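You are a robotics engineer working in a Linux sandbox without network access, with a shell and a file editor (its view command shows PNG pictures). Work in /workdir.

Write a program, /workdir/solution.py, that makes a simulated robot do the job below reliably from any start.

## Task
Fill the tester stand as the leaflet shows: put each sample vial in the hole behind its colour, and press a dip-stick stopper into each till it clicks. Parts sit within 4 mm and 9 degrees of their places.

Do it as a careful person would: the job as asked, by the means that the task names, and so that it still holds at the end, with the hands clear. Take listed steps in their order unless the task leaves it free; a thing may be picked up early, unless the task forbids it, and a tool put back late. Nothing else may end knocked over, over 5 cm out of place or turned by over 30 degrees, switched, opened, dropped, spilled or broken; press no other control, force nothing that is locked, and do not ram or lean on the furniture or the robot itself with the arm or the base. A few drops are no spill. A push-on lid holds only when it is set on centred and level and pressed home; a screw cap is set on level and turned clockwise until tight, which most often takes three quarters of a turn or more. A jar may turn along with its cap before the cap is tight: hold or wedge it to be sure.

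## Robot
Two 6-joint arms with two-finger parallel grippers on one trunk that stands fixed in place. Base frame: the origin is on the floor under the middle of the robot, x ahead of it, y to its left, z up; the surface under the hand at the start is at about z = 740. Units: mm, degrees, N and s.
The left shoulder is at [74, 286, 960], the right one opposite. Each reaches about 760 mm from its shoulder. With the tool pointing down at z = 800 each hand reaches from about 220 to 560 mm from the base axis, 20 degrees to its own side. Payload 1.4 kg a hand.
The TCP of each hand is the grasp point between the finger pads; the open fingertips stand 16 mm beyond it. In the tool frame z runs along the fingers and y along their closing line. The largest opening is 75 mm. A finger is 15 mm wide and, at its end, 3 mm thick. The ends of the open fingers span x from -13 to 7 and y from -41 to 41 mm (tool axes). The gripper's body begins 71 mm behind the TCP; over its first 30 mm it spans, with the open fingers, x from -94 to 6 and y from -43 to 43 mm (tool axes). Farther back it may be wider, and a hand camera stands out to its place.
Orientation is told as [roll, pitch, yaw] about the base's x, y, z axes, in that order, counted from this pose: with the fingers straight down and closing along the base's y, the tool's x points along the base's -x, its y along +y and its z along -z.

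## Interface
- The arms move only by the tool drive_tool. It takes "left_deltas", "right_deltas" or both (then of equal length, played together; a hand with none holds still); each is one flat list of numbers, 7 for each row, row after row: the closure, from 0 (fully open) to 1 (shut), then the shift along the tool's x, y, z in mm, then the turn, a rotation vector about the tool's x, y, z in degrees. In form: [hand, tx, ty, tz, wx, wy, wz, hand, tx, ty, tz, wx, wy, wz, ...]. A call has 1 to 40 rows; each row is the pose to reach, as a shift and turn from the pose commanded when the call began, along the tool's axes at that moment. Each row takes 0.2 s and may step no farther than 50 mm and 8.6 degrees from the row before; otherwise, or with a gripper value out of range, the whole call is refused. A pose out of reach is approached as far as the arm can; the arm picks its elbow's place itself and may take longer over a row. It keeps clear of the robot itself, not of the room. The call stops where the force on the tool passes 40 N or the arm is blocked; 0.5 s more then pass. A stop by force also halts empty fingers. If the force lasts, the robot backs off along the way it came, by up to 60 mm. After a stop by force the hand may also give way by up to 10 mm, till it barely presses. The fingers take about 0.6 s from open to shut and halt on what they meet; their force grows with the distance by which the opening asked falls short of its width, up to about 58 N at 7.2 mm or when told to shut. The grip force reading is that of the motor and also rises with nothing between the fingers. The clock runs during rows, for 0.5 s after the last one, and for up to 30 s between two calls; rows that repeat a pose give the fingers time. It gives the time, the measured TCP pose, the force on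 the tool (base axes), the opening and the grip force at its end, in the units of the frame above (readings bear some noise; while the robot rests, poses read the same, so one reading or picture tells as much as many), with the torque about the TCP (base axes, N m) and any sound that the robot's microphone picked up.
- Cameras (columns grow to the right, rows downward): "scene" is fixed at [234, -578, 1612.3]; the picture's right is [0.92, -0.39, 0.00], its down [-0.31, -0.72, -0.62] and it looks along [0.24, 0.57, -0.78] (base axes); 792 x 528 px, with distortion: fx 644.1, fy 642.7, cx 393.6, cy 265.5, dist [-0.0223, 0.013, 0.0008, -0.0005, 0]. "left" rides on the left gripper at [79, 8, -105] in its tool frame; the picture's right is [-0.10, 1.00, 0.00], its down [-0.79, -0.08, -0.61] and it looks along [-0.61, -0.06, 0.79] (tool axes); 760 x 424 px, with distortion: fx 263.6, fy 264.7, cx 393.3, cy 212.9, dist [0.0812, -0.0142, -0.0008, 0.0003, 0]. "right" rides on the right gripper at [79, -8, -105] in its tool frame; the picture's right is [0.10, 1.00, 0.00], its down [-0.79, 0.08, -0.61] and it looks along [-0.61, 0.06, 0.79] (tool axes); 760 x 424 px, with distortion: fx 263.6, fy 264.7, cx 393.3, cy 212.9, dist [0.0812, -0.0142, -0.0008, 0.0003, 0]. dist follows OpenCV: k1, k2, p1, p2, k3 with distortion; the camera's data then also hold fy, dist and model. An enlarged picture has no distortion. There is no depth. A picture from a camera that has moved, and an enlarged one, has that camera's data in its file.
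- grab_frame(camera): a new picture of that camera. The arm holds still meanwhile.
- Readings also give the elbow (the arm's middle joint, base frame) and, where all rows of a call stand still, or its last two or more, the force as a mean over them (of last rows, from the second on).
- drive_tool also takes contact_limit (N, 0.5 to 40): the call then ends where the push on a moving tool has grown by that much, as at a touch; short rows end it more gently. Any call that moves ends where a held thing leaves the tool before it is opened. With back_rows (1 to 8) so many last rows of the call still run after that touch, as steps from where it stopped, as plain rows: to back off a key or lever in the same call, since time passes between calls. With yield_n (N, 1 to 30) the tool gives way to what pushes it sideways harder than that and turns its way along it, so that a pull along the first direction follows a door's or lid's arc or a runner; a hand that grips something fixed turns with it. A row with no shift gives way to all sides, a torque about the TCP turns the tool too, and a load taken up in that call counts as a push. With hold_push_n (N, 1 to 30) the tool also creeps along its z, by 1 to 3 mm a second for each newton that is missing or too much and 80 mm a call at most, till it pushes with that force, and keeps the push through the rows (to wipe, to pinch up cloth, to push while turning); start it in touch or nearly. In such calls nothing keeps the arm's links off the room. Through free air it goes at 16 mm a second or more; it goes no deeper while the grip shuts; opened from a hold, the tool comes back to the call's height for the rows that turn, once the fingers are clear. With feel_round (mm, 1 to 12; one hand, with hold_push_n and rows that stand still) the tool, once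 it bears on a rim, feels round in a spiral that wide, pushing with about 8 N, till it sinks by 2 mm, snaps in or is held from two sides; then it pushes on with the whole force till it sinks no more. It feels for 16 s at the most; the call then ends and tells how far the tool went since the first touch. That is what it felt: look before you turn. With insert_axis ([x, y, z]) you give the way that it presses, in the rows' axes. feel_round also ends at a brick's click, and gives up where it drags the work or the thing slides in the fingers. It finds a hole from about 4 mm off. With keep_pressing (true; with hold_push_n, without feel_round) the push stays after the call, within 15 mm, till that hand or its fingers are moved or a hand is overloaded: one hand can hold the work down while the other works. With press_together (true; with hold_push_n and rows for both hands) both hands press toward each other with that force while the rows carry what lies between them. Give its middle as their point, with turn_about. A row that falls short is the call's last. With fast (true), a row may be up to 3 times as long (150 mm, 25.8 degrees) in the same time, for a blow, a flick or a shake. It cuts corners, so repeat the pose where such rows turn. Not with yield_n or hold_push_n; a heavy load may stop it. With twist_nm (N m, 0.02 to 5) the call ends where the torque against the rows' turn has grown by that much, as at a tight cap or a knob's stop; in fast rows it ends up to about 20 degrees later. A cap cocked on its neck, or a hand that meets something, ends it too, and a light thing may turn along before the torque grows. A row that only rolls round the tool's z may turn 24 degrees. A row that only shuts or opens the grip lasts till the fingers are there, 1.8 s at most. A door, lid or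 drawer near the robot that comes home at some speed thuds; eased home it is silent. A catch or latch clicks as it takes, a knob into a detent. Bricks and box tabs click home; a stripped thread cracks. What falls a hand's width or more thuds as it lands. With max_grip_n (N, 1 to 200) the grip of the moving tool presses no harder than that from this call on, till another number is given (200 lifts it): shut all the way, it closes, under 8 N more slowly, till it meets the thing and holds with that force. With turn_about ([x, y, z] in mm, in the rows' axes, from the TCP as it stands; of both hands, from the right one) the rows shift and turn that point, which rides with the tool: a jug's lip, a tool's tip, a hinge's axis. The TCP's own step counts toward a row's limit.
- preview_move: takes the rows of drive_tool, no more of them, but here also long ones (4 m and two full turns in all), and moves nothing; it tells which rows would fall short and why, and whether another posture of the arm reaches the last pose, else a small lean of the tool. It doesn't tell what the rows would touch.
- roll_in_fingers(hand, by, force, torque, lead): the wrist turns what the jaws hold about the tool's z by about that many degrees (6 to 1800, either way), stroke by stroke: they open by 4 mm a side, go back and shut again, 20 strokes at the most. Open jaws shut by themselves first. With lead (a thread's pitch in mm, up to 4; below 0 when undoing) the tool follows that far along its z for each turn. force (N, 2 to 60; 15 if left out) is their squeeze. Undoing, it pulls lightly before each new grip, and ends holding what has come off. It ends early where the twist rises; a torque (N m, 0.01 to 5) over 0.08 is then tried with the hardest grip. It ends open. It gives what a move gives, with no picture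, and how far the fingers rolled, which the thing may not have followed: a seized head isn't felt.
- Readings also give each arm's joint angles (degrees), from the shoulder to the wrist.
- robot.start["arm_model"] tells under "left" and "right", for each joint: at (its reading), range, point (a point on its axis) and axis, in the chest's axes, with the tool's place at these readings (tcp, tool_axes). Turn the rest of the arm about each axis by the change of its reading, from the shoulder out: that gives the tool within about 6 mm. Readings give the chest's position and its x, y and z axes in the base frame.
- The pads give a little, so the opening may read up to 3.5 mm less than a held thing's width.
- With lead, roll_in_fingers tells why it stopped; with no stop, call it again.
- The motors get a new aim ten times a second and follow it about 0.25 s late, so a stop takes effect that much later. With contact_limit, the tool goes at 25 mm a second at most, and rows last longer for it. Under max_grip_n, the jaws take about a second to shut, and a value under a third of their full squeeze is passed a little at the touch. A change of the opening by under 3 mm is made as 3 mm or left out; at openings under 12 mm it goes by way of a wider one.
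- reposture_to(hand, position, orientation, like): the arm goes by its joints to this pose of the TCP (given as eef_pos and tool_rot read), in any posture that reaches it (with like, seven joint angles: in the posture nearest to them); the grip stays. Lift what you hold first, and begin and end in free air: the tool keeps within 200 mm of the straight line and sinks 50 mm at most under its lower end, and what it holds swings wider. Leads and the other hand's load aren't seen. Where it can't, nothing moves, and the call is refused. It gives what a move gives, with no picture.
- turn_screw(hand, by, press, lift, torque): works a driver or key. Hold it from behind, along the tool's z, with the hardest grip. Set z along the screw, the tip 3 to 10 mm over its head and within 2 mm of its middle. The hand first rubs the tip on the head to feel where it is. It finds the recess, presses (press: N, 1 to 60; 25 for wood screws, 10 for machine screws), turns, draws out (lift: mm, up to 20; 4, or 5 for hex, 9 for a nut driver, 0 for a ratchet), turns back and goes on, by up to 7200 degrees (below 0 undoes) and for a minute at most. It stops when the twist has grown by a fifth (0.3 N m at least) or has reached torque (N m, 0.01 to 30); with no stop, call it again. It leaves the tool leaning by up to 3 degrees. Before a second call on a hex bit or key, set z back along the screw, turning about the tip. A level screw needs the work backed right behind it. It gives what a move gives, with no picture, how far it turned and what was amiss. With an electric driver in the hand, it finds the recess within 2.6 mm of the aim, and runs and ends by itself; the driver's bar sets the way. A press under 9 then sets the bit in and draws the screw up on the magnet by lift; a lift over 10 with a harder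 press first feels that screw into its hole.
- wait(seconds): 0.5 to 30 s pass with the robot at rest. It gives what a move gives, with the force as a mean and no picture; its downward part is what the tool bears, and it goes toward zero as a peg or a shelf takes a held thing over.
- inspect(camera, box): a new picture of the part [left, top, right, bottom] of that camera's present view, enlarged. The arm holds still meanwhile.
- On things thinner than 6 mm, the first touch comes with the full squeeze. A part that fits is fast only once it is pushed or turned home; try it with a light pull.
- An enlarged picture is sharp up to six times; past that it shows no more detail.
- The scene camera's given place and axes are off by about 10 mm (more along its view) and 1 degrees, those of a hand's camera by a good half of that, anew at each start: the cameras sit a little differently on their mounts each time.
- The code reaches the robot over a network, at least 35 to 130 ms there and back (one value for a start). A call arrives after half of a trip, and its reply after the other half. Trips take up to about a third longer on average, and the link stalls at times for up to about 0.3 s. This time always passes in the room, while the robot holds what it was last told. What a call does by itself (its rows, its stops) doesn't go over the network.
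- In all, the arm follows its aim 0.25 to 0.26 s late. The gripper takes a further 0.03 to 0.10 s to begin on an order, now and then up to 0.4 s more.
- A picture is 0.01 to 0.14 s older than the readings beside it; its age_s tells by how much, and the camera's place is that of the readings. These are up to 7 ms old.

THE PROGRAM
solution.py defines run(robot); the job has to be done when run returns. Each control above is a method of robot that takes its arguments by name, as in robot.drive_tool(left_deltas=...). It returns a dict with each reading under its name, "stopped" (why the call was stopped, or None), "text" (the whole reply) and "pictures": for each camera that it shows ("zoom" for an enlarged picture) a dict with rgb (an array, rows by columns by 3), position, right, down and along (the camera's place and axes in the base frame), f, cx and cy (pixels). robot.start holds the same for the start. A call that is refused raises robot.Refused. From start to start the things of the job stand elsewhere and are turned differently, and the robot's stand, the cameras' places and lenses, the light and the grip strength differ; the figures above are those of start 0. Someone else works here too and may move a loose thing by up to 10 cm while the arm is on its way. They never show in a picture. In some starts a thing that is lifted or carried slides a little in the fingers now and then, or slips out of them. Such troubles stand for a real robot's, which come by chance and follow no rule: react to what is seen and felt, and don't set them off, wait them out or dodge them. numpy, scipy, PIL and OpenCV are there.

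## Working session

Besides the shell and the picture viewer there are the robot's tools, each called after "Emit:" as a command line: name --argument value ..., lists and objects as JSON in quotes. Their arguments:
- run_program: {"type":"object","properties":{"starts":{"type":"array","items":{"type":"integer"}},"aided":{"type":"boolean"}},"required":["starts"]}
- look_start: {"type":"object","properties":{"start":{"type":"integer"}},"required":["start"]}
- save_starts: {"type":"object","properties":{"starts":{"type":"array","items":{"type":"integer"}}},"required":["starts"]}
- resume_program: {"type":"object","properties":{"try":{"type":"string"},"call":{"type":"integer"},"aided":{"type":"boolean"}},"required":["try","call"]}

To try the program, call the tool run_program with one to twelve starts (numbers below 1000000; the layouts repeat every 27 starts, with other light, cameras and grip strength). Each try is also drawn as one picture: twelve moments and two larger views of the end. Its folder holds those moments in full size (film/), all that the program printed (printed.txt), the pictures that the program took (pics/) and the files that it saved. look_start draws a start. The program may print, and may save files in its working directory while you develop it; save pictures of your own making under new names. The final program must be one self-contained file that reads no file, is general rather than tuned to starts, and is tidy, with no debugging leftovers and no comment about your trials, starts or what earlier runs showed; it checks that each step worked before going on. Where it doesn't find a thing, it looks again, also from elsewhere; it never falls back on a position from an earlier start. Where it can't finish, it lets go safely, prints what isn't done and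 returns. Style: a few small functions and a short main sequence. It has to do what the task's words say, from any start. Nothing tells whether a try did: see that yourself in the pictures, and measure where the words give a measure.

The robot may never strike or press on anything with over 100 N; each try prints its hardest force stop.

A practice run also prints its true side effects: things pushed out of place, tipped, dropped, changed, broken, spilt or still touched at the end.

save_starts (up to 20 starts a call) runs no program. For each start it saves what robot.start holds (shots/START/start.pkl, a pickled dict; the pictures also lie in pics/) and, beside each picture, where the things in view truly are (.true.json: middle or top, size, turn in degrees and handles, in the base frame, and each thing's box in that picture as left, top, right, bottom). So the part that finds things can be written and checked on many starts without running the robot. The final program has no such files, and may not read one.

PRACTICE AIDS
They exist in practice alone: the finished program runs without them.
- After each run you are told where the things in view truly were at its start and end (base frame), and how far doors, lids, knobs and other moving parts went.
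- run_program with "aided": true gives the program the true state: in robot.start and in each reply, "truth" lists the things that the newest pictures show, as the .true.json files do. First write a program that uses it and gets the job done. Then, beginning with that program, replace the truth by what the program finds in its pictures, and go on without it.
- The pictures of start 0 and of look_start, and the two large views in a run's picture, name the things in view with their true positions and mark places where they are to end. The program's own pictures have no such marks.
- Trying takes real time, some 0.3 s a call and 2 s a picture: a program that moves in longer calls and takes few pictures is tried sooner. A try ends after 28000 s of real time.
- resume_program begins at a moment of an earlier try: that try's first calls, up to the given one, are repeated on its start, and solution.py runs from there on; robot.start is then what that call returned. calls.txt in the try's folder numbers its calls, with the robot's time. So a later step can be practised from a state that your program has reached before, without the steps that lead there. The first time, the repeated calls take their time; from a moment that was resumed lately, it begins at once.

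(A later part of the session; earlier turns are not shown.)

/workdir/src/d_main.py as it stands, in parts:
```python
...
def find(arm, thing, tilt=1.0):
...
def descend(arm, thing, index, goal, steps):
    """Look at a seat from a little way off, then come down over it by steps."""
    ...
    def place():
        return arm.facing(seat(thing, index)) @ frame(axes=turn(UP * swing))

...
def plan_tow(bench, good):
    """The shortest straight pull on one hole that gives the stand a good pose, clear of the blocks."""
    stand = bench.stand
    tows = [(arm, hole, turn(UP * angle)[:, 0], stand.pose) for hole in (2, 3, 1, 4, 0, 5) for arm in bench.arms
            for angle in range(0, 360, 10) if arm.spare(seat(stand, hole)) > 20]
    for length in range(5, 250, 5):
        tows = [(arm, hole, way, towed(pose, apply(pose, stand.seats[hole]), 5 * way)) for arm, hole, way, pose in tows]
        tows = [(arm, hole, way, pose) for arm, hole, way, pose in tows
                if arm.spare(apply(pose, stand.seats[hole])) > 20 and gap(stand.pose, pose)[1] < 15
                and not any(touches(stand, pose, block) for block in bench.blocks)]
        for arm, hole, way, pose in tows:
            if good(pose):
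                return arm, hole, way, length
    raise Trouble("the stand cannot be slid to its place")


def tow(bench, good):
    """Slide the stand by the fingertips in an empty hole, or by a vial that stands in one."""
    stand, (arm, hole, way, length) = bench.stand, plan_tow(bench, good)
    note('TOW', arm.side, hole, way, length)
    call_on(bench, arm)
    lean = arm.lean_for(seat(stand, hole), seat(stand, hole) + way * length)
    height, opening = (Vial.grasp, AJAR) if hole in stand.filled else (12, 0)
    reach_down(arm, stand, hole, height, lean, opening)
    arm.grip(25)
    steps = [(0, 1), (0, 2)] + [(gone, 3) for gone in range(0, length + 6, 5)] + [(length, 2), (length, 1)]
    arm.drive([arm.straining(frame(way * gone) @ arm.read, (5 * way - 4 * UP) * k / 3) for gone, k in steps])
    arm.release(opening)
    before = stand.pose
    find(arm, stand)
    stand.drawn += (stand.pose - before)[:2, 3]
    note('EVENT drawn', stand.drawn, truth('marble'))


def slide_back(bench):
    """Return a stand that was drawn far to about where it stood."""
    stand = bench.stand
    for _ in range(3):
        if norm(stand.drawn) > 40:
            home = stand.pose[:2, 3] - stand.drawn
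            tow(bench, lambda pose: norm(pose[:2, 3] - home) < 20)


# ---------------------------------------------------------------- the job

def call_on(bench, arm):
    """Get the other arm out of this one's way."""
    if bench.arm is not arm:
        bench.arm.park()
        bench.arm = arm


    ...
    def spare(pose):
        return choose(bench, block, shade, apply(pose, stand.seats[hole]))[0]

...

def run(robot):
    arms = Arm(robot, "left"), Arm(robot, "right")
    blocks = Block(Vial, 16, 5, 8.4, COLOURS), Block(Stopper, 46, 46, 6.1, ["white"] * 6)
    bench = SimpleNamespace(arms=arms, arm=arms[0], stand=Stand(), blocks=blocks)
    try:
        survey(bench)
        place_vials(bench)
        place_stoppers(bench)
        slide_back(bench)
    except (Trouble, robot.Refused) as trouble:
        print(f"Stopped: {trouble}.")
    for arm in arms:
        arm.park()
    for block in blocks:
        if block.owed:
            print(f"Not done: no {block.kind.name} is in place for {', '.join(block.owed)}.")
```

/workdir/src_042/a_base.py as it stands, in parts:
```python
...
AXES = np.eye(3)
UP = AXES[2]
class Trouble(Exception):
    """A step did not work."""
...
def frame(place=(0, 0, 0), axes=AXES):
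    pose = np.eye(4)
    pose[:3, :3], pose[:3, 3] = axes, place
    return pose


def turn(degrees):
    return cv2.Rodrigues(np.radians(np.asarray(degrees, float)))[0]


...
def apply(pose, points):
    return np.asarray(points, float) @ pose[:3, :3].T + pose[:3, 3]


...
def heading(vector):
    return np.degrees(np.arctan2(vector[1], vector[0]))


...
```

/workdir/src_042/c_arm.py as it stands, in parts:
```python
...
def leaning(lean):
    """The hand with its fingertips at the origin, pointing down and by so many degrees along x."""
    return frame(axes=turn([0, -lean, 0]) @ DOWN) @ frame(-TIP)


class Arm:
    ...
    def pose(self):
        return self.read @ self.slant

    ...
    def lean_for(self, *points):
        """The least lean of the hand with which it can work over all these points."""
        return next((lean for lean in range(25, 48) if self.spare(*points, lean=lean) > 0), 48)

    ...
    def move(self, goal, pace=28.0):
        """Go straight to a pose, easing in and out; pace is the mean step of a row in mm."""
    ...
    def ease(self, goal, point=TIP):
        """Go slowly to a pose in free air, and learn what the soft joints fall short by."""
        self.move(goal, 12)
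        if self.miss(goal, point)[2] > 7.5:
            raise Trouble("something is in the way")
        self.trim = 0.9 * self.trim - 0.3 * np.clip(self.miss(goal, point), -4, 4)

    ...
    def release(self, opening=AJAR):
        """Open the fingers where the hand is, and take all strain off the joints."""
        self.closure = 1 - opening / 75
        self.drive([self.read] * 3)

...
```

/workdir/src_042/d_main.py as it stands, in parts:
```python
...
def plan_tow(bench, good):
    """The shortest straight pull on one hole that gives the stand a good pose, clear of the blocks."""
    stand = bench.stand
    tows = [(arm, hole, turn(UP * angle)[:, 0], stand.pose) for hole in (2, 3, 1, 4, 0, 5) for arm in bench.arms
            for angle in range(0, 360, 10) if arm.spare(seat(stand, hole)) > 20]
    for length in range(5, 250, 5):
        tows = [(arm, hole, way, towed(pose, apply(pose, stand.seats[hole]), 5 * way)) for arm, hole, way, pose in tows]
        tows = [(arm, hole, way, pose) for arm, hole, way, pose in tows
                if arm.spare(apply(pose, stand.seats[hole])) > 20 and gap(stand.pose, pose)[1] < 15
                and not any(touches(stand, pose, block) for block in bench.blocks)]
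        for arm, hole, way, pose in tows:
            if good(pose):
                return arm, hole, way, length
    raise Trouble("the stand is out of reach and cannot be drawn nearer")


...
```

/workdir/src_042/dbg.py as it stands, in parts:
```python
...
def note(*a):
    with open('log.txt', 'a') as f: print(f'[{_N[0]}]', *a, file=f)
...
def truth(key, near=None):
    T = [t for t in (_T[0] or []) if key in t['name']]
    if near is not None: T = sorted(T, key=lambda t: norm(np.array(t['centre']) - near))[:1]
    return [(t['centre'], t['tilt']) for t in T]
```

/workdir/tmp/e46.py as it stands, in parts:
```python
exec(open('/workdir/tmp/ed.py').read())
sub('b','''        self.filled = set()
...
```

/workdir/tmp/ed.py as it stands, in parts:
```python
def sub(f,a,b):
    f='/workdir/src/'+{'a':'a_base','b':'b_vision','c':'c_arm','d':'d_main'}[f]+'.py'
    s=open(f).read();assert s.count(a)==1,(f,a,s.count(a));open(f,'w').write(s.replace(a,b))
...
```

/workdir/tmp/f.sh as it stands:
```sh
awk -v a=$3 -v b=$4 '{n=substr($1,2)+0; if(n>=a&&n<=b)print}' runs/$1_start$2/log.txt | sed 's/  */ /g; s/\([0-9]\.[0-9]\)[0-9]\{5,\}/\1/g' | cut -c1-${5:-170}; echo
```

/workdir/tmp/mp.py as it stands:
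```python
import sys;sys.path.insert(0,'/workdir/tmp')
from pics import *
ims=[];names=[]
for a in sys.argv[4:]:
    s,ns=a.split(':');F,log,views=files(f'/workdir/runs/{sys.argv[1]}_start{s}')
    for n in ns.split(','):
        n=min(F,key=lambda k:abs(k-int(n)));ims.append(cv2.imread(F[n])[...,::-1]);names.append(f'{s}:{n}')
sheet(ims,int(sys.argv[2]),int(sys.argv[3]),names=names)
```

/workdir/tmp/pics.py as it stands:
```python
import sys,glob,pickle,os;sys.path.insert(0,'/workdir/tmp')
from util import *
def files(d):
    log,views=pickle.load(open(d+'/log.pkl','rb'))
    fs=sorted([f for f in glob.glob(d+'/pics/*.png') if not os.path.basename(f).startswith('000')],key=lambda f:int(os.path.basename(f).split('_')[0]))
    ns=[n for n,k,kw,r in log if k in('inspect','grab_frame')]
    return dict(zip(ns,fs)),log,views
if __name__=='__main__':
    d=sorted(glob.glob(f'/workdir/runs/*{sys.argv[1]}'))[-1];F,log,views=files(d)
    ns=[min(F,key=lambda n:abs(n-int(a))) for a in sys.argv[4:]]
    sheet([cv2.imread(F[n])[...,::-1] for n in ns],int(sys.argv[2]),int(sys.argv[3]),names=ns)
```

Emit:
run_program --starts '[6,33,60]' --aided true

```text
start 6: the program ran to its end; ended at 772 s after 591 calls; force stops 0; side effects: none; picture: runs/043_start6/film.png
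truly, at the start (base frame, mm): marble tester stand middle [678.0, 77.0, 753.0], turned -22.0 degrees; pink sample vial middle [579.0, 273.0, 768.0], turned -96.0 degrees; green sample vial middle [537.0, 239.0, 768.0], turned -96.0 degrees; yellow sample vial middle [583.0, 310.0, 768.0], turned -96.0 degrees; purple sample vial middle [545.0, 314.0, 768.0], turned -96.0 degrees; orange sample vial middle [575.0, 235.0, 768.0], turned -96.0 degrees; blue sample vial middle [541.0, 277.0, 768.0], turned -96.0 degrees; dip-stick stopper middle [519.0, -71.0, 772.0], turned -110.0 degrees; dip-stick stopper middle [506.0, -107.0, 772.0], turned -110.0 degrees; dip-stick stopper middle [493.0, -143.0, 772.0], turned -110.0 degrees; dip-stick stopper middle [554.0, -84.0, 772.0], turned -110.0 degrees; dip-stick stopper middle [542.0, -120.0, 772.0], turned -110.0 degrees; dip-stick stopper middle [529.0, -156.0, 772.0], turned -110.0 degrees; yellow roll-on bottle middle [595.0, -410.0, 773.0], turned -90.0 degrees; purple roll-on bottle middle [595.0, -354.0, 773.0], turned -90.0 degrees; blue roll-on bottle middle [595.0, -298.0, 773.0], turned -90.0 degrees
truly, at the end (base frame, mm): marble tester stand middle [656.0, 47.0, 753.0], turned -21.0 degrees; pink sample vial middle [581.0, 87.0, 771.0], turned -115.0 degrees; green sample vial middle [612.0, 75.0, 771.0], turned -113.0 degrees; yellow sample vial middle [644.0, 62.0, 771.0], turned -112.0 degrees; purple sample vial middle [676.0, 51.0, 771.0], turned -117.0 degrees; orange sample vial middle [708.0, 38.0, 771.0], turned -110.0 degrees; blue sample vial middle [740.0, 25.0, 771.0], turned -115.0 degrees; dip-stick stopper middle [740.0, 25.0, 781.0], turned -91.0 degrees; dip-stick stopper middle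 [708.0, 38.0, 781.0], turned -88.0 degrees; dip-stick stopper middle [676.0, 51.0, 781.0], turned -83.0 degrees; dip-stick stopper middle [644.0, 62.0, 780.0], turned -85.0 degrees; dip-stick stopper middle [581.0, 87.0, 781.0], turned -87.0 degrees; dip-stick stopper middle [612.0, 75.0, 781.0], turned -89.0 degrees; vial block middle [559.0, 276.0, 748.0], turned -97.0 degrees; purple roll-on bottle middle [595.0, -354.0, 773.0], turned -90.0 degrees; yellow roll-on bottle middle [595.0, -410.0, 773.0], turned -90.0 degrees

start 33: the program ran to its end; ended at 602 s after 458 calls; force stops 0; side effects: none; picture: runs/043_start33/film.png
truly, at the start (base frame, mm): marble tester stand middle [678.0, 77.0, 753.0], turned -22.0 degrees; pink sample vial middle [579.0, 272.0, 768.0], turned -96.0 degrees; green sample vial middle [537.0, 239.0, 768.0], turned -96.0 degrees; yellow sample vial middle [583.0, 310.0, 768.0], turned -96.0 degrees; purple sample vial middle [545.0, 314.0, 768.0], turned -96.0 degrees; orange sample vial middle [575.0, 235.0, 768.0], turned -96.0 degrees; blue sample vial middle [541.0, 276.0, 768.0], turned -96.0 degrees; dip-stick stopper middle [519.0, -71.0, 772.0], turned -110.0 degrees; dip-stick stopper middle [506.0, -107.0, 772.0], turned -110.0 degrees; dip-stick stopper middle [493.0, -143.0, 772.0], turned -110.0 degrees; dip-stick stopper middle [554.0, -84.0, 772.0], turned -110.0 degrees; dip-stick stopper middle [542.0, -120.0, 772.0], turned -110.0 degrees; dip-stick stopper middle [529.0, -156.0, 772.0], turned -110.0 degrees; yellow roll-on bottle middle [595.0, -410.0, 773.0], turned -90.0 degrees; purple roll-on bottle middle [595.0, -354.0, 773.0], turned -90.0 degrees; blue roll-on bottle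 middle [595.0, -298.0, 773.0], turned -90.0 degrees
truly, at the end (base frame, mm): marble tester stand middle [587.0, 109.0, 753.0], turned -20.0 degrees; pink sample vial middle [510.0, 147.0, 771.0], turned -112.0 degrees; green sample vial middle [542.0, 136.0, 771.0], turned -107.0 degrees; yellow sample vial middle [574.0, 125.0, 771.0], turned -116.0 degrees; purple sample vial middle [606.0, 113.0, 771.0], turned -117.0 degrees; orange sample vial middle [638.0, 101.0, 771.0], turned -108.0 degrees; blue sample vial middle [671.0, 89.0, 771.0], turned -112.0 degrees; dip-stick stopper middle [671.0, 89.0, 781.0], turned -90.0 degrees; dip-stick stopper middle [638.0, 101.0, 781.0], turned -86.0 degrees; dip-stick stopper middle [606.0, 113.0, 781.0], turned -82.0 degrees; dip-stick stopper middle [574.0, 125.0, 781.0], turned -91.0 degrees; dip-stick stopper middle [510.0, 147.0, 781.0], turned -86.0 degrees; dip-stick stopper middle [542.0, 136.0, 781.0], turned -82.0 degrees; vial block middle [560.0, 276.0, 748.0], turned -96.0 degrees; purple roll-on bottle middle [595.0, -354.0, 773.0], turned -90.0 degrees; yellow roll-on bottle middle [595.0, -410.0, 773.0], turned -90.0 degrees
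Stopped: the tester stand was not where it had been.

start 60: the program ran to its end; ended at 829 s after 621 calls; force stops 0; side effects: none; picture: runs/043_start60/film.png
truly, at the start (base frame, mm): marble tester stand middle [678.0, 77.0, 753.0], turned -22.0 degrees; pink sample vial middle [579.0, 272.0, 768.0], turned -96.0 degrees; green sample vial middle [537.0, 239.0, 768.0], turned -96.0 degrees; yellow sample vial middle [583.0, 310.0, 768.0], turned -96.0 degrees; purple sample vial middle [545.0, 314.0, 768.0], turned -96.0 degrees; orange sample vial middle [575.0, 235.0, 768.0], turned -96.0 degrees; blue sample vial middle [541.0, 276.0, 768.0], turned -96.0 degrees; dip-stick stopper middle [519.0, -71.0, 772.0], turned -110.0 degrees; dip-stick stopper middle [506.0, -107.0, 772.0], turned -110.0 degrees; dip-stick stopper middle [493.0, -143.0, 772.0], turned -110.0 degrees; dip-stick stopper middle [554.0, -84.0, 772.0], turned -110.0 degrees; dip-stick stopper middle [542.0, -120.0, 772.0], turned -110.0 degrees; dip-stick stopper middle [529.0, -156.0, 772.0], turned -110.0 degrees; yellow roll-on bottle middle [595.0, -410.0, 773.0], turned -90.0 degrees; purple roll-on bottle middle [595.0, -354.0, 773.0], turned -90.0 degrees; blue roll-on bottle middle [595.0, -298.0, 773.0], turned -90.0 degrees
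truly, at the end (base frame, mm): marble tester stand middle [649.0, 39.0, 753.0], turned -26.0 degrees; pink sample vial middle [576.0, 85.0, 771.0], turned -115.0 degrees; green sample vial middle [607.0, 71.0, 771.0], turned -116.0 degrees; yellow sample vial middle [638.0, 54.0, 771.0], turned -128.0 degrees; purple sample vial middle [668.0, 40.0, 771.0], turned -120.0 degrees; orange sample vial middle [700.0, 25.0, 771.0], turned -116.0 degrees; blue sample vial middle [730.0, 11.0, 771.0], turned -112.0 degrees; dip-stick stopper middle [730.0, 11.0, 781.0], turned -92.0 degrees; dip-stick stopper middle [700.0, 25.0, 781.0], turned -88.0 degrees; dip-stick stopper middle [668.0, 40.0, 781.0], turned -86.0 degrees; dip-stick stopper middle [638.0, 54.0, 781.0], turned -100.0 degrees; dip-stick stopper middle [607.0, 71.0, 781.0], turned -95.0 degrees; dip-stick stopper middle [576.0, 85.0, 781.0], turned -86.0 degrees; vial block middle [561.0, 275.0, 748.0], turned -97.0 degrees; purple roll-on bottle middle [595.0, -354.0, 773.0], turned -90.0 degrees; yellow roll-on bottle middle [595.0, -410.0, 773.0], turned -90.0 degrees
```

```bash
cd /workdir && for s in 6 33 60; do echo == $s; grep -E "TOW|EVENT (drawn|back|press)|TROUBLE|pop|CRASH" runs/043_start$s/log.txt | cut -c1-260; done
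```

```text
== 6
[26] TOW left 1 [-0.9  0.3  0. ] 110
[44] EVENT drawn [-88.2  34.3] [([588.0, 109.0, 753.0], 0)]
[442] TOW left 2 [ 0.9 -0.3  0. ] 80
[463] EVENT drawn [-7.7 11.6] [([667.0, 81.0, 753.0], 0)]
[463] EVENT back [([667.0, 81.0, 753.0], 0)] [([749.0, 59.0, 781.0], 0), ([718.0, 72.0, 781.0], 0), ([686.0, 84.0, 781.0], 0), ([655.0, 96.0, 781.0], 0), ([591.0, 121.0, 781.0], 0), ([623.0, 109.0, 781.0], 0)]
[463] TOW left 1 [-0.9  0.3  0. ] 85
[485] EVENT drawn [-79.1  44.9] [([594.0, 108.0, 753.0], 0)]
[485] TOW left 2 [ 0.9 -0.5  0. ] 75
[503] EVENT drawn [-10.4  14.9] [([661.0, 71.0, 753.0], 0)]
[503] EVENT back [([661.0, 71.0, 753.0], 0)] [([744.0, 49.0, 781.0], 0), ([713.0, 62.0, 781.0], 0), ([680.0, 75.0, 781.0], 0), ([649.0, 86.0, 781.0], 0), ([585.0, 111.0, 781.0], 0), ([616.0, 99.0, 781.0], 0)]
[503] TOW left 1 [-0.9  0.5  0. ] 65
[523] EVENT drawn [-60.1  50.9] [([609.0, 100.0, 753.0], 0)]
[523] TOW left 2 [ 0.8 -0.6  0. ] 60
[543] EVENT drawn [-12.5  17.3] [([655.0, 62.0, 753.0], 0)]
[543] EVENT back [([655.0, 62.0, 753.0], 0)] [([739.0, 39.0, 781.0], 0), ([707.0, 52.0, 781.0], 0), ([675.0, 65.0, 781.0], 0), ([644.0, 77.0, 781.0], 0), ([580.0, 102.0, 781.0], 0), ([611.0, 90.0, 781.0], 0)]
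[543] TOW left 2 [-0.8  0.6  0. ] 50
[563]    !! {'heard': 'pop'}
[569] EVENT drawn [-41.8  54.5] [([623.0, 90.0, 753.0], 0)]
[569] TOW left 2 [ 0.6 -0.8  0. ] 50
[589] EVENT drawn [-6.7 20.5] [([656.0, 47.0, 753.0], 0)]
[589] EVENT back [([656.0, 47.0, 753.0], 0)] [([740.0, 25.0, 781.0], 0), ([708.0, 38.0, 781.0], 0), ([676.0, 51.0, 781.0], 0), ([644.0, 62.0, 780.0], 0), ([581.0, 87.0, 781.0], 0), ([612.0, 75.0, 781.0], 0)]
== 33
[26] TOW left 1 [-0.9  0.3  0. ] 110
[44] EVENT drawn [-88.3  38. ] [([587.0, 109.0, 753.0], 0)]
[438] TOW left 2 [ 0.9 -0.3  0. ] 80
== 60
[26] TOW left 1 [-0.9  0.5  0. ] 115
[44] EVENT drawn [-84.8  53.8] [([591.0, 129.0, 753.0], 0)]
[294] TROUBLE the stopper did not go in
[464] TOW left 2 [ 0.9 -0.5  0. ] 85
[489] EVENT drawn [-7.3 15.8] [([668.0, 87.0, 753.0], 0)]
[489] EVENT back [([668.0, 87.0, 753.0], 0)] [([751.0, 62.0, 781.0], 0), ([718.0, 76.0, 781.0], 0), ([687.0, 89.0, 781.0], 0), ([657.0, 102.0, 781.0], 0), ([624.0, 116.0, 781.0], 0), ([593.0, 129.0, 781.0], 0)]
[489] TOW left 1 [-0.9  0.5  0. ] 90
[513] EVENT drawn [-73.1  61. ] [([601.0, 127.0, 753.0], 0)]
[513] TOW left 2 [ 0.8 -0.6  0. ] 80
[531] EVENT drawn [-6.  14.1] [([667.0, 75.0, 753.0], 0)]
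[531] EVENT back [([667.0, 75.0, 753.0], 0)] [([749.0, 49.0, 781.0], 0), ([718.0, 62.0, 781.0], 0), ([686.0, 77.0, 781.0], 0), ([655.0, 90.0, 781.0], 0), ([624.0, 105.0, 781.0], 0), ([593.0, 118.0, 781.0], 0)]
[531] TOW left 1 [-0.8  0.6  0. ] 75
[553] EVENT drawn [-53.5  64. ] [([617.0, 118.0, 753.0], 0)]
[553] TOW left 2 [ 0.6 -0.8  0. ] 65
[571] EVENT drawn [-10.2  21.7] [([658.0, 68.0, 753.0], 0)]
[571] EVENT back [([658.0, 68.0, 753.0], 0)] [([739.0, 39.0, 781.0], 0), ([709.0, 54.0, 781.0], 0), ([677.0, 69.0, 781.0], 0), ([647.0, 83.0, 781.0], 0), ([617.0, 100.0, 781.0], 0), ([586.0, 114.0, 781.0], 0)]
[571] TOW left 2 [-0.6  0.8  0. ] 55
[597] EVENT drawn [-39.3  70.6] [([626.0, 107.0, 753.0], 0)]
[597] TOW left 2 [ 0.3 -0.9  0. ] 65
[619] EVENT drawn [-15.4  11.9] [([649.0, 39.0, 753.0], 0)]
[619] EVENT back [([649.0, 39.0, 753.0], 0)] [([730.0, 11.0, 781.0], 0), ([700.0, 25.0, 781.0], 0), ([668.0, 40.0, 781.0], 0), ([638.0, 54.0, 781.0], 0), ([607.0, 71.0, 781.0], 0), ([576.0, 85.0, 781.0], 0)]
```

```bash
cd /workdir && sh tmp/f.sh 043 33 438 460 | cut -c1-200; grep -E "find|TOW" runs/032_start36/log.txt runs/033_start63/log.txt | cut -c1-200 | head -20; python3 tmp/mp.py 043 3 600 33:440,446,452 6:444,463,463
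```

```text
[438] TOW left 2 [ 0.9 -0.3 0. ] 80
[441] fit left tester stand 0.75 [588.2 106.6 740. ] [ 3.4 -12.5 -9.6] [-0.1 -0.1 0. ] -20.0 tip [502.3 157.8 875.5]
[443] fit left tester stand 0.83 [587.7 104.9 740.6] [-0.8 -1.4 0.4] [ 0.1 0. -0. ] -20.0 tip [572.6 123.3 817.4]
[443] miss 36 [-1.4 2.1 -1.2] [-0.2 0.5 -2.6]
[445] fit left tester stand 0.83 [588. 104.5 740.3] [ 0.4 -0.5 -0.3] [-0. 0.2 0. ] -20.0 tip [573.7 121.7 803.6]
[445] miss 20 [-0.1 1.4 1.4] [-0.6 0.4 -2.7]
[447] fit left tester stand 0.73 [588.1 104.3 740.4] [ 0.4 -0.2 0.2] [-0.4 0.2 0. ] -20.0 tip [573. 120.7 791.1]
[447] miss 8 [-0.7 0.7 0.7] [-0.8 0.3 -2.7]
[449] fit left tester stand 0.65 [589.1 103.7 740.2] [ 1.2 -0.1 -0.3] [-0.2 0.5 0. ] -19.7 tip [572.7 120.1 783.8]
[449] miss 0 [-1.6 0.2 1.7] [-0.6 0.1 -2.9]
[451] fit left tester stand 0.62 [588.2 103.7 739.9] [-0.4 0.2 -0.2] [ 0.1 -0. 0. ] -19.6 tip [572.8 120.1 782. ]
[456] find left tester stand 0.86 [585.4 107.3 736.1] [-1. 0.2 1.9] [ 0.4 -1.1 0. ] -19.9

runs/032_start36/log.txt:[10]   find right tester stand 0.96 [566.7 100.4 722.9] [-0.8  0.1  0.8] [ 1.4 -1.7  0. ] -5.0
runs/032_start36/log.txt:[13]   find right stopper block 0.99 [511.1 -98.8 734.3] [0.3 0.5 0.3] [-0.5 -0.1  0. ] 101.3
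runs/032_start36/log.txt:[23]   find left tester stand 0.92 [568.1 111.7 716.7] [-4.7  2.7  4.1] [-4.  -2.5  0. ] -9.6
runs/032_start36/log.txt:[26]   find left vial block 0.94 [582.7 234.7 731.6] [0.5 0.4 0.3] [-0.  0.  0.] 110.2
runs/032_start36/log.txt:[26] TOW left 2 [-1.   0.2  0. ] 75
runs/032_start36/log.txt:[44]   find left tester stand 0.95 [510.6 110.8 730.6] [0.1 0.1 0.3] [ 0.  -0.8  0. ] -8.1
runs/033_start63/log.txt:[10]   find right tester stand 0.96 [562.2 101.2 721. ] [-0.9  0.3  0.5] [ 1.4 -2.3  0. ] -4.9
runs/033_start63/log.txt:[13]   find right stopper block 1.0 [510.1 -98.4 734.7] [0.3 0.6 0.2] [-0.5 -0.1  0. ] 101.5
runs/033_start63/log.txt:[23]   find left tester stand 0.92 [569.  106.4 717.5] [-2.6  1.9  2.2] [-3.3 -2.2  0. ] -10.4
runs/033_start63/log.txt:[26]   find left vial block 0.93 [583.4 232.2 730.5] [0.4 0.1 0.1] [ 0.  -0.1  0. ] -70.5
runs/033_start63/log.txt:[26] TOW left 3 [-0.9  0.3  0. ] 20
runs/033_start63/log.txt:[44]   find left tester stand 0.93 [565.7  97.5 731.4] [ 0.7 -0.2 -0.2] [ 0.  0. -0.] -9.9
runs/033_start63/log.txt:[220]   find right stopper block 0.99 [ 510.7 -100.6  735.1] [0.5 0.5 0.2] [ 0.   0.1 -0. ] 101.4
```

View /workdir/tmp/a.png

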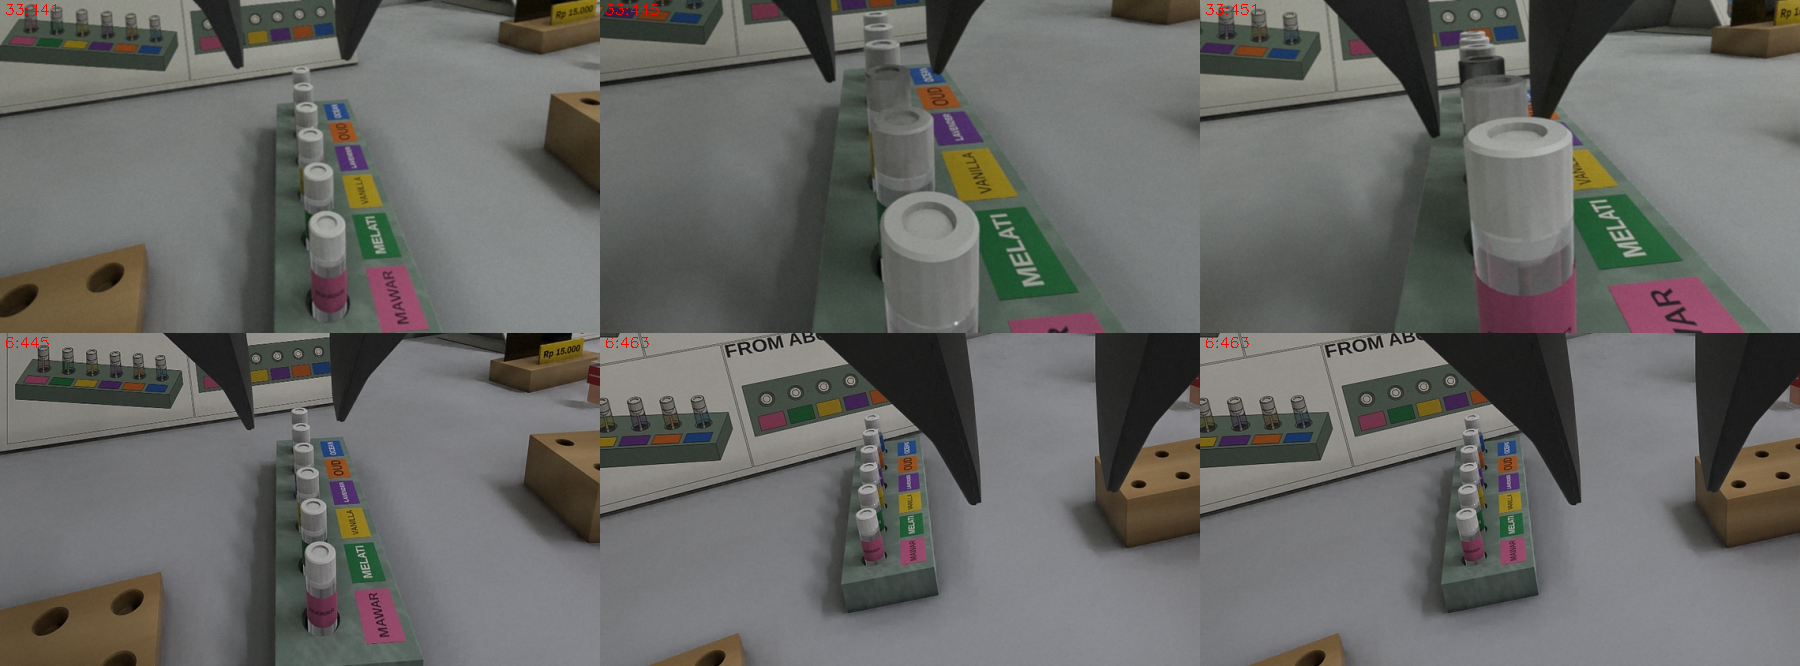

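```bash
cd /workdir && cat > tmp/e47.py <<'E'
exec(open('/workdir/tmp/ed.py').read())
s=open('/workdir/src/d_main.py').read()
a=s.index("    before = stand.pose\n    find(arm, stand)"); b=s.index("# ---------------------------------------------------------------- the job")
s=s[:a]+'''    measure_slide(arm, stand)


def push_back(bench):
    """Push the stand toward where it first stood, with both fingertips on the face that suits best."""
    def goal():
        return stand.pose @ face @ leaning(arm.lean_for(end))

    stand = bench.stand
    drawn = stand.drawn @ stand.pose[:2, :3]
    out = max([*AXES[:2], *-AXES[:2]], key=drawn.dot)
    face = frame(out * (np.divide(stand.size, 2) + 10) + UP * 14, turn(UP * heading(-out)))
    end = apply(stand.pose @ face, AXES[0] * (drawn @ out))
    arm = max(bench.arms, key=lambda arm: arm.spare(end))
    note('TOW back', arm.side, out, drawn, arm.lean_for(end))
    call_on(bench, arm)
    arm.release(40)
    descend(arm, stand, round(2.5 + 2.5 * out[0]), goal, ((60, 9), (36, 6), (20, 4)))
    arm.ease(goal())
    for gone in (drawn @ out, drawn @ out - 20):
        arm.move(frame(stand.pose[:3, :3] @ -out * gone) @ goal(), 5)
    measure_slide(arm, stand)


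'''+s[b:]
open('/workdir/src/d_main.py','w').write(s)
sub('d','''def tow(bench, good):
''','''def measure_slide(arm, stand):
    before = stand.pose
    find(arm, stand)
    stand.drawn += (stand.pose - before)[:2, 3]
    note('EVENT drawn', stand.drawn, truth('marble'))


def tow(bench, good):
''')
sub('d','''    raise Trouble("the stand cannot be slid to its place")
''','''    raise Trouble("the stand is out of reach and cannot be drawn nearer")
''')
sub('d','''def run(robot):
''','''def return_stand(bench):
    """A stand that had to be drawn far goes back to its place."""
    for _ in range(3):
        if norm(bench.stand.drawn) > 40:
            with suppress(Trouble):
                push_back(bench)
    if norm(bench.stand.drawn) > 50:
        raise Trouble("the stand is not back in its place")


def run(robot):
''')
sub('d','''        slide_back(bench)
''','''        return_stand(bench)
''')
E
python3 tmp/e47.py && ./build.sh
```

```text
(no output)
```

Emit:
run_program --starts '[6,33,60,36]' --aided true

```text
start 6: the program ran to its end; ended at 590 s after 489 calls; force stops 0; side effects: none; picture: runs/044_start6/film.png
truly, at the start (base frame, mm): marble tester stand middle [678.0, 77.0, 753.0], turned -22.0 degrees; pink sample vial middle [579.0, 273.0, 768.0], turned -96.0 degrees; green sample vial middle [537.0, 239.0, 768.0], turned -96.0 degrees; yellow sample vial middle [583.0, 310.0, 768.0], turned -96.0 degrees; purple sample vial middle [545.0, 314.0, 768.0], turned -96.0 degrees; orange sample vial middle [575.0, 235.0, 768.0], turned -96.0 degrees; blue sample vial middle [541.0, 277.0, 768.0], turned -96.0 degrees; dip-stick stopper middle [519.0, -71.0, 772.0], turned -110.0 degrees; dip-stick stopper middle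 [506.0, -107.0, 772.0], turned -110.0 degrees; dip-stick stopper middle [493.0, -143.0, 772.0], turned -110.0 degrees; dip-stick stopper middle [554.0, -84.0, 772.0], turned -110.0 degrees; dip-stick stopper middle [542.0, -120.0, 772.0], turned -110.0 degrees; dip-stick stopper middle [529.0, -156.0, 772.0], turned -110.0 degrees; yellow roll-on bottle middle [595.0, -410.0, 773.0], turned -90.0 degrees; purple roll-on bottle middle [595.0, -354.0, 773.0], turned -90.0 degrees; blue roll-on bottle middle [595.0, -298.0, 773.0], turned -90.0 degrees
truly, at the end (base frame, mm): marble tester stand middle [588.0, 109.0, 753.0], turned -20.0 degrees; pink sample vial middle [511.0, 147.0, 771.0], turned -113.0 degrees; green sample vial middle [543.0, 135.0, 771.0], turned -108.0 degrees; yellow sample vial middle [575.0, 125.0, 771.0], turned -117.0 degrees; purple sample vial middle [607.0, 113.0, 771.0], turned -118.0 degrees; orange sample vial middle [639.0, 101.0, 771.0], turned -108.0 degrees; blue sample vial middle [672.0, 89.0, 771.0], turned -112.0 degrees; dip-stick stopper middle [672.0, 89.0, 781.0], turned -90.0 degrees; dip-stick stopper middle [639.0, 101.0, 781.0], turned -86.0 degrees; dip-stick stopper middle [607.0, 113.0, 781.0], turned -82.0 degrees; dip-stick stopper middle [575.0, 125.0, 781.0], turned -90.0 degrees; dip-stick stopper middle [511.0, 147.0, 781.0], turned -86.0 degrees; dip-stick stopper middle [543.0, 135.0, 781.0], turned -84.0 degrees; vial block middle [560.0, 276.0, 748.0], turned -96.0 degrees; purple roll-on bottle middle [595.0, -354.0, 773.0], turned -90.0 degrees; yellow roll-on bottle middle [595.0, -410.0, 773.0], turned -90.0 degrees
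Stopped: the stand is not back in its place.

start 33: the program ran to its end; ended at 623 s after 496 calls; force stops 0; side effects: none; picture: runs/044_start33/film.png
truly, at the start (base frame, mm): marble tester stand middle [678.0, 77.0, 753.0], turned -22.0 degrees; pink sample vial middle [579.0, 272.0, 768.0], turned -96.0 degrees; green sample vial middle [537.0, 239.0, 768.0], turned -96.0 degrees; yellow sample vial middle [583.0, 310.0, 768.0], turned -96.0 degrees; purple sample vial middle [545.0, 314.0, 768.0], turned -96.0 degrees; orange sample vial middle [575.0, 235.0, 768.0], turned -96.0 degrees; blue sample vial middle [541.0, 276.0, 768.0], turned -96.0 degrees; dip-stick stopper middle [519.0, -71.0, 772.0], turned -110.0 degrees; dip-stick stopper middle [506.0, -107.0, 772.0], turned -110.0 degrees; dip-stick stopper middle [493.0, -143.0, 772.0], turned -110.0 degrees; dip-stick stopper middle [554.0, -84.0, 772.0], turned -110.0 degrees; dip-stick stopper middle [542.0, -120.0, 772.0], turned -110.0 degrees; dip-stick stopper middle [529.0, -156.0, 772.0], turned -110.0 degrees; yellow roll-on bottle middle [595.0, -410.0, 773.0], turned -90.0 degrees; purple roll-on bottle middle [595.0, -354.0, 773.0], turned -90.0 degrees; blue roll-on bottle middle [595.0, -298.0, 773.0], turned -90.0 degrees
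truly, at the end (base frame, mm): marble tester stand middle [596.0, 159.0, 753.0], turned -21.0 degrees; pink sample vial middle [521.0, 200.0, 771.0], turned -108.0 degrees; green sample vial middle [551.0, 187.0, 771.0], turned -81.0 degrees; yellow sample vial middle [583.0, 175.0, 771.0], turned -113.0 degrees; purple sample vial middle [615.0, 163.0, 771.0], turned -113.0 degrees; orange sample vial middle [646.0, 150.0, 771.0], turned -104.0 degrees; blue sample vial middle [678.0, 137.0, 771.0], turned -109.0 degrees; dip-stick stopper middle [678.0, 137.0, 781.0], turned -86.0 degrees; dip-stick stopper middle [646.0, 150.0, 781.0], turned -81.0 degrees; dip-stick stopper middle [615.0, 163.0, 781.0], turned -77.0 degrees; dip-stick stopper middle [583.0, 175.0, 781.0], turned -86.0 degrees; dip-stick stopper middle [551.0, 187.0, 781.0], turned -81.0 degrees; dip-stick stopper middle [521.0, 200.0, 781.0], turned -77.0 degrees; vial block middle [560.0, 276.0, 748.0], turned -98.0 degrees; purple roll-on bottle middle [595.0, -354.0, 773.0], turned -90.0 degrees; yellow roll-on bottle middle [595.0, -410.0, 773.0], turned -90.0 degrees
The vial for blue is not in yet: the hole is out of reach.
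Stopped: the stand is not back in its place.

start 60: the program ran to its end; ended at 680 s after 555 calls; force stops 0; side effects: none; picture: runs/044_start60/film.png
truly, at the start (base frame, mm): marble tester stand middle [678.0, 77.0, 753.0], turned -22.0 degrees; pink sample vial middle [579.0, 272.0, 768.0], turned -96.0 degrees; green sample vial middle [537.0, 239.0, 768.0], turned -96.0 degrees; yellow sample vial middle [583.0, 310.0, 768.0], turned -96.0 degrees; purple sample vial middle [545.0, 314.0, 768.0], turned -96.0 degrees; orange sample vial middle [575.0, 235.0, 768.0], turned -96.0 degrees; blue sample vial middle [541.0, 276.0, 768.0], turned -96.0 degrees; dip-stick stopper middle [519.0, -71.0, 772.0], turned -110.0 degrees; dip-stick stopper middle [506.0, -107.0, 772.0], turned -110.0 degrees; dip-stick stopper middle [493.0, -143.0, 772.0], turned -110.0 degrees; dip-stick stopper middle [554.0, -84.0, 772.0], turned -110.0 degrees; dip-stick stopper middle [542.0, -120.0, 772.0], turned -110.0 degrees; dip-stick stopper middle [529.0, -156.0, 772.0], turned -110.0 degrees; yellow roll-on bottle middle [595.0, -410.0, 773.0], turned -90.0 degrees; purple roll-on bottle middle [595.0, -354.0, 773.0], turned -90.0 degrees; blue roll-on bottle middle [595.0, -298.0, 773.0], turned -90.0 degrees
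truly, at the end (base frame, mm): marble tester stand middle [592.0, 129.0, 753.0], turned -21.0 degrees; pink sample vial middle [516.0, 168.0, 771.0], turned -110.0 degrees; green sample vial middle [548.0, 156.0, 771.0], turned -107.0 degrees; yellow sample vial middle [580.0, 145.0, 771.0], turned -114.0 degrees; purple sample vial middle [611.0, 133.0, 771.0], turned -115.0 degrees; orange sample vial middle [644.0, 120.0, 771.0], turned -106.0 degrees; blue sample vial middle [674.0, 109.0, 771.0], turned -108.0 degrees; dip-stick stopper middle [674.0, 109.0, 781.0], turned -91.0 degrees; dip-stick stopper middle [644.0, 120.0, 781.0], turned -84.0 degrees; dip-stick stopper middle [611.0, 133.0, 781.0], turned -80.0 degrees; dip-stick stopper middle [580.0, 145.0, 781.0], turned -91.0 degrees; dip-stick stopper middle [548.0, 156.0, 781.0], turned -83.0 degrees; dip-stick stopper middle [516.0, 168.0, 781.0], turned -81.0 degrees; vial block middle [559.0, 274.0, 748.0], turned -96.0 degrees; purple roll-on bottle middle [595.0, -354.0, 773.0], turned -90.0 degrees; yellow roll-on bottle middle [595.0, -410.0, 773.0], turned -90.0 degrees
Stopped: the stand is not back in its place.

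start 36: the program ran to its end; ended at 539 s after 464 calls; force stops 0; side effects: none; picture: runs/044_start36/film.png
truly, at the start (base frame, mm): marble tester stand middle [575.0, 102.0, 753.0], turned -6.0 degrees; pink sample vial middle [586.0, 251.0, 768.0], turned -66.0 degrees; green sample vial middle [567.0, 200.0, 768.0], turned -66.0 degrees; yellow sample vial middle [571.0, 285.0, 768.0], turned -66.0 degrees; purple sample vial middle [536.0, 270.0, 768.0], turned -66.0 degrees; orange sample vial middle [602.0, 216.0, 768.0], turned -66.0 degrees; blue sample vial middle [552.0, 235.0, 768.0], turned -66.0 degrees; dip-stick stopper middle [483.0, -68.0, 772.0], turned -80.0 degrees; dip-stick stopper middle [489.0, -105.0, 772.0], turned -80.0 degrees; dip-stick stopper middle [496.0, -143.0, 772.0], turned -80.0 degrees; dip-stick stopper middle [520.0, -61.0, 772.0], turned -80.0 degrees; dip-stick stopper middle [527.0, -98.0, 772.0], turned -80.0 degrees; dip-stick stopper middle [534.0, -136.0, 772.0], turned -80.0 degrees; stopper block middle [508.0, -102.0, 763.0], turned -80.0 degrees; blue roll-on bottle middle [495.0, -298.0, 773.0], turned -90.0 degrees; vial block middle [569.0, 243.0, 748.0], turned -66.0 degrees
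truly, at the end (base frame, mm): marble tester stand middle [559.0, 118.0, 753.0], turned -6.0 degrees; pink sample vial middle [476.0, 138.0, 771.0], turned -81.0 degrees; green sample vial middle [510.0, 134.0, 771.0], turned -69.0 degrees; yellow sample vial middle [544.0, 130.0, 771.0], turned -85.0 degrees; purple sample vial middle [577.0, 126.0, 771.0], turned -81.0 degrees; orange sample vial middle [611.0, 122.0, 771.0], turned -76.0 degrees; blue sample vial middle [645.0, 119.0, 771.0], turned -75.0 degrees; dip-stick stopper middle [645.0, 119.0, 781.0], turned -56.0 degrees; dip-stick stopper middle [577.0, 126.0, 781.0], turned -55.0 degrees; dip-stick stopper middle [510.0, 134.0, 781.0], turned -54.0 degrees; dip-stick stopper middle [611.0, 122.0, 781.0], turned -60.0 degrees; dip-stick stopper middle [544.0, 130.0, 781.0], turned -58.0 degrees; dip-stick stopper middle [476.0, 138.0, 781.0], turned -53.0 degrees; purple roll-on bottle middle [495.0, -354.0, 773.0], turned -90.0 degrees; yellow roll-on bottle middle [495.0, -410.0, 773.0], turned -90.0 degrees; blue roll-on bottle middle [495.0, -298.0, 773.0], turned -90.0 degrees
```

```bash
cd /workdir && for s in 6 33 60 36; do echo == $s; grep -E "TOW|EVENT (drawn|back|press)|TROUBLE|pop|CRASH" runs/044_start$s/log.txt | cut -c1-200; grep -A10 "TOW back" runs/044_start$s/log.txt | grep -E "fit|miss" | cut -c1-170; done
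```

```text
== 6
[26] TOW left 1 [-0.9  0.3  0. ] 110
[44] EVENT drawn [-88.4  34.4] [([588.0, 109.0, 753.0], 0)]
[450] TOW back left [-1. -0. -0.] [-94.9   0.4   0. ] 25
[461] TOW back left [-1. -0. -0.] [-94.8   2.1  -0. ] 25
[473] TOW back left [-1. -0. -0.] [-94.8   2.4   0. ] 25
[454]   fit left tester stand 0.81 [589.7 108.2 737.5] [  5.4 -10.3 -11.9] [-0.2 -0.2  0. ] -20.1 tip [405.5 183.7 876.3]
[456]   fit left tester stand 0.79 [589.8 106.2 739.5] [-0.4 -1.6  1.3] [-0.1  0.2  0. ] -20.0 tip [479.6 148.7 813. ]
[456]     miss 60 [ 0.1  2.5 -0.3] [-1.1 -0.2 -2.8]
[458]   fit left tester stand 0.84 [589.4 106.2 739.6] [-0.1  0.2  0.3] [-0. -0.  0.] -20.0 tip [479.1 147.2 791.3]
[458]     miss 36 [0.3 0.8 1.7] [-1.4 -0.2 -3.2]
[460]   fit left tester stand 0.87 [589.5 105.6 738.9] [ 0.2 -0.6 -0.7] [-0. -0.  0.] -20.0 tip [478.8 146.7 775.2]
[460]     miss 20 [-0.2  0.7  2.2] [-1.4 -0.1 -3.5]
[466]   fit left tester stand 0.77 [590.4 107.8 738.9] [ 0.8  2.2 -0.1] [ 0.1 -0.   0. ] -20.0 tip [412.2 171.5 873.7]
[468]   fit left tester stand 0.79 [590.3 108.1 738.7] [-0.2  0.  -0.2] [-0.  0.  0.] -19.8 tip [476.5 148.6 811.5]
[468]     miss 60 [-2.8 -0.5 -1.2] [-0.5  0.1 -3. ]
[470]   fit left tester stand 0.83 [589.9 107.8 738.9] [-0.4 -0.3  0.2] [-0.1 -0.   0. ] -19.8 tip [480.3 146.9 789.4]
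[470]     miss 36 [ 1.6 -0.4  0.4] [-0.8  0.6 -3. ]
[472]   fit left tester stand 0.88 [590.4 107.4 738.9] [ 0.5 -0.4 -0.1] [ 0.   0.1 -0. ] -19.8 tip [480.3 147.  773.3]
[472]     miss 20 [ 1.  -0.   0.5] [-1.2  0.9 -3. ]
[478]   fit left tester stand 0.79 [590.2 108.2 738.4] [-0.2  0.8 -0.4] [ 0. -0.  0.] -19.9 tip [412.6 172.4 874.2]
[480]   fit left tester stand 0.8 [590.3 107.8 738.8] [ 0.  -0.5  0.3] [-0.  0.  0.] -19.9 tip [476.5 150.3 811.2]
[480]     miss 60 [-3.5  1.3 -1.6] [-0.4  0.3 -2.4]
[482]   fit left tester stand 0.84 [590.1 107.4 738.9] [-0.3 -0.4  0.1] [-0. -0.  0.] -19.9 tip [481.1 148.3 790.3]
[482]     miss 36 [1.6 1.4 1.4] [-1.   0.3 -2.8]
[484]   fit left tester stand 0.87 [590.1 107.7 738.5] [ 0.1  0.3 -0.5] [-0.1 -0.   0. ] -19.8 tip [480.6 148.7 773. ]
[484]     miss 20 [1.  1.5 0.5] [-1.5 -0.  -2.8]
== 33
[26] TOW left 1 [-0.9  0.3  0. ] 110
[35] TROUBLE fill the hole is out of reach
[43] TOW left 2 [-0.9  0.3  0. ] 85
[61] EVENT drawn [-69.8  28.9] [([596.0, 159.0, 753.0], 0)]
[458] TOW back left [-1. -0. -0.] [-75.5   1.7   0. ] 25
[468] TOW back left [-1. -0. -0.] [-75.5   1.3  -0. ] 25
[480] TOW back left [-1. -0. -0.] [-75.5   1.5  -0. ] 25
[461]   fit left tester stand 0.84 [596.4 158.6 737.8] [-1.   2.1 -1.4] [-0.5 -0.3  0. ] -21.6 tip [417.9 216.5 874.5]
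[463]   fit left tester stand 0.87 [597.3 157.3 739.1] [ 0.1 -0.1 -0.1] [-0.   0.1  0. ] -21.5 tip [484.  201.9 812.5]
[463]     miss 60 [-3.6  0.6 -0.4] [ 0.2 -0.8 -1.2]
[465]   fit left tester stand 0.92 [597.2 157.1 738.9] [ 0.1 -0.1 -0. ] [ 0.  0. -0.] -21.5 tip [488.7 200.8 791. ]
[465]     miss 36 [1.2 0.8 2.1] [-0.3 -0.7 -1.8]
[467]   fit left tester stand 0.93 [597.1 156.9 738.9] [-0.1 -0.2  0.1] [-0.1  0.   0. ] -21.5 tip [488.7 200.6 773.9]
[467]     miss 20 [1.2 0.8 0.9] [-0.7 -0.6 -1.9]
[473]   fit left tester stand 0.81 [597.2 157.4 739.1] [0.2 0.6 0.2] [ 0.  -0.1  0. ] -21.5 tip [418.3 216.3 874.8]
[475]   fit left tester stand 0.87 [597.3 157.2 739. ] [-0.1 -0.3 -0.3] [ 0.1  0.1 -0. ] -21.5 tip [484.3 200.4 811.4]
[475]     miss 60 [-3.  -0.8 -1.5] [ 0.2 -0.3 -1.1]
[477]   fit left tester stand 0.93 [597.5 158.1 738.8] [ 0.2  0.8 -0.1] [-0. -0.  0.] -21.4 tip [488.4 200.2 789.7]
[477]     miss 36 [ 1.  -0.7  0.8] [-0.3 -0.1 -1.3]
[479]   fit left tester stand 0.91 [597.3 158.1 739. ] [-0.2  0.   0.1] [-0.1  0.   0. ] -21.3 tip [488.2 200.3 774.6]
[479]     miss 20 [ 0.9 -0.5  1.6] [-0.6  0.2 -1.8]
[485]   fit left tester stand 0.84 [597.1 159.6 739.3] [-0.2  1.6  0.3] [ 0.  -0.1  0. ] -21.3 tip [417.8 217.5 873.7]
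[487]   fit left tester stand 0.88 [597.7 158.5 739.1] [ 0.3 -1.3 -0.4] [ 0.   0.1 -0. ] -21.4 tip [484.8 203.1 812.6]
[487]     miss 60 [-3.1  1.  -0.3] [ 0.1  0.1 -1.3]
[489]   fit left tester stand 0.93 [597.3 157.5 739. ] [-0.2 -1.   0.1] [-0.1  0.   0. ] -21.4 tip [488.3 201.7 790.1]
[489]     miss 36 [0.6 1.3 1.1] [-0.2  0.1 -1.6]
[491]   fit left tester stand 0.94 [597.2 156.4 739.1] [-0.1 -1.   0.1] [ 0.  0. -0.] -21.5 tip [488.5 200.7 774.4]
[491]     miss 20 [0.9 1.3 1.3] [-0.6  0.3 -1.9]
== 60
[26] TOW left 1 [-0.9  0.5  0. ] 115
[44] EVENT drawn [-83.9  53.9] [([592.0, 129.0, 753.0], 0)]
[413] TROUBLE the stopper did not go in
[491] TROUBLE the stopper did not go in
[516] TOW back left [-1. -0. -0.] [-97.8  19.4   0. ] 25
[527] TOW back left [-1. -0. -0.] [-97.6  20.5   0. ] 25
[539] TOW back left [-1. -0. -0.] [-97.5  20.9   0. ] 25
[520]   fit left tester stand 0.85 [592.5 125.9 736.4] [  2.5 -12.7 -15. ] [-0.1 -0.4  0. ] -20.9 tip [408.6 203.1 876.1]
[522]   fit left tester stand 0.83 [593.5 125.2 738.3] [ 0.1 -0.6  0.7] [ 0.1 -0.   0. ] -20.9 tip [479.9 170.3 811. ]
[522]     miss 60 [-4.1  1.8 -1.4] [ 0.1 -0.6 -1.6]
[524]   fit left tester stand 0.86 [593.5 125.2 738.7] [-0.1 -0.1  0.3] [-0.1 -0.   0. ] -20.9 tip [484.3 167.5 791.2]
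[524]     miss 36 [0.9 0.6 2.4] [-0.2 -0.5 -2.5]
[526]   fit left tester stand 0.9 [593.5 124.6 738.5] [-0.  -0.4 -0.3] [ 0.1  0.  -0. ] -20.9 tip [483.5 167.  773.9]
[526]     miss 20 [0.2 0.3 1.5] [-0.5 -0.4 -2.7]
[532]   fit left tester stand 0.81 [593.9 126.1 738.1] [ 0.4  1.3 -0.3] [ 0.1 -0.   0. ] -20.9 tip [414.7 188.3 872.3]
[534]   fit left tester stand 0.84 [594.3 126.5 738.1] [0.4 0.3 0. ] [ 0.  0. -0.] -20.8 tip [480.3 168.1 809.8]
[534]     miss 60 [-3.5 -1.4 -2.3] [ 0.5 -0.2 -1.9]
[536]   fit left tester stand 0.87 [593.9 127.8 738.6] [-0.4  1.2  0.5] [-0.2 -0.   0. ] -20.7 tip [484.8 167.5 787.5]
[536]     miss 36 [ 1.7 -1.4 -1.3] [ 0.1  0.2 -1.6]
[538]   fit left tester stand 0.89 [594.8 126.9 738.8] [ 0.8 -0.7 -0. ] [ 0.1  0.1 -0. ] -20.6 tip [484.5 169.5 773.8]
[538]     miss 20 [-0.1  1.   1.4] [-0.4  0.5 -2.1]
[544]   fit left tester stand 0.82 [593.6 126.8 738.1] [-1.1 -0.2 -0.3] [ 0.  -0.2  0. ] -20.9 tip [416.7 190.  874.8]
[546]   fit left tester stand 0.85 [594.3 126.4 738.2] [ 0.3 -0.5 -0.5] [ 0.  0. -0.] -20.8 tip [479.5 170.2 810.9]
[546]     miss 60 [-4.8  0.5 -1.1] [ 0.8  0.  -1.5]
[548]   fit left tester stand 0.88 [593.6 125.6 738.5] [-0.6 -0.9  0.5] [-0.1 -0.   0. ] -20.9 tip [485.1 167.6 789.7]
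[548]     miss 36 [1.6 0.5 1.1] [ 0.3  0.3 -2. ]
[550]   fit left tester stand 0.94 [594.4 125.2 738.2] [ 0.7 -0.3 -0.4] [ 0.1  0.2 -0. ] -20.8 tip [485.5 167.1 772.8]
[550]     miss 20 [1.5 0.5 1. ] [-0.4  0.3 -2. ]
== 36
[26] TOW left 2 [-0.8  0.6  0. ] 25
[44] EVENT drawn [-15.6   4. ] [([559.0, 118.0, 753.0], 0)]
[409] TROUBLE the stopper did not go in
```

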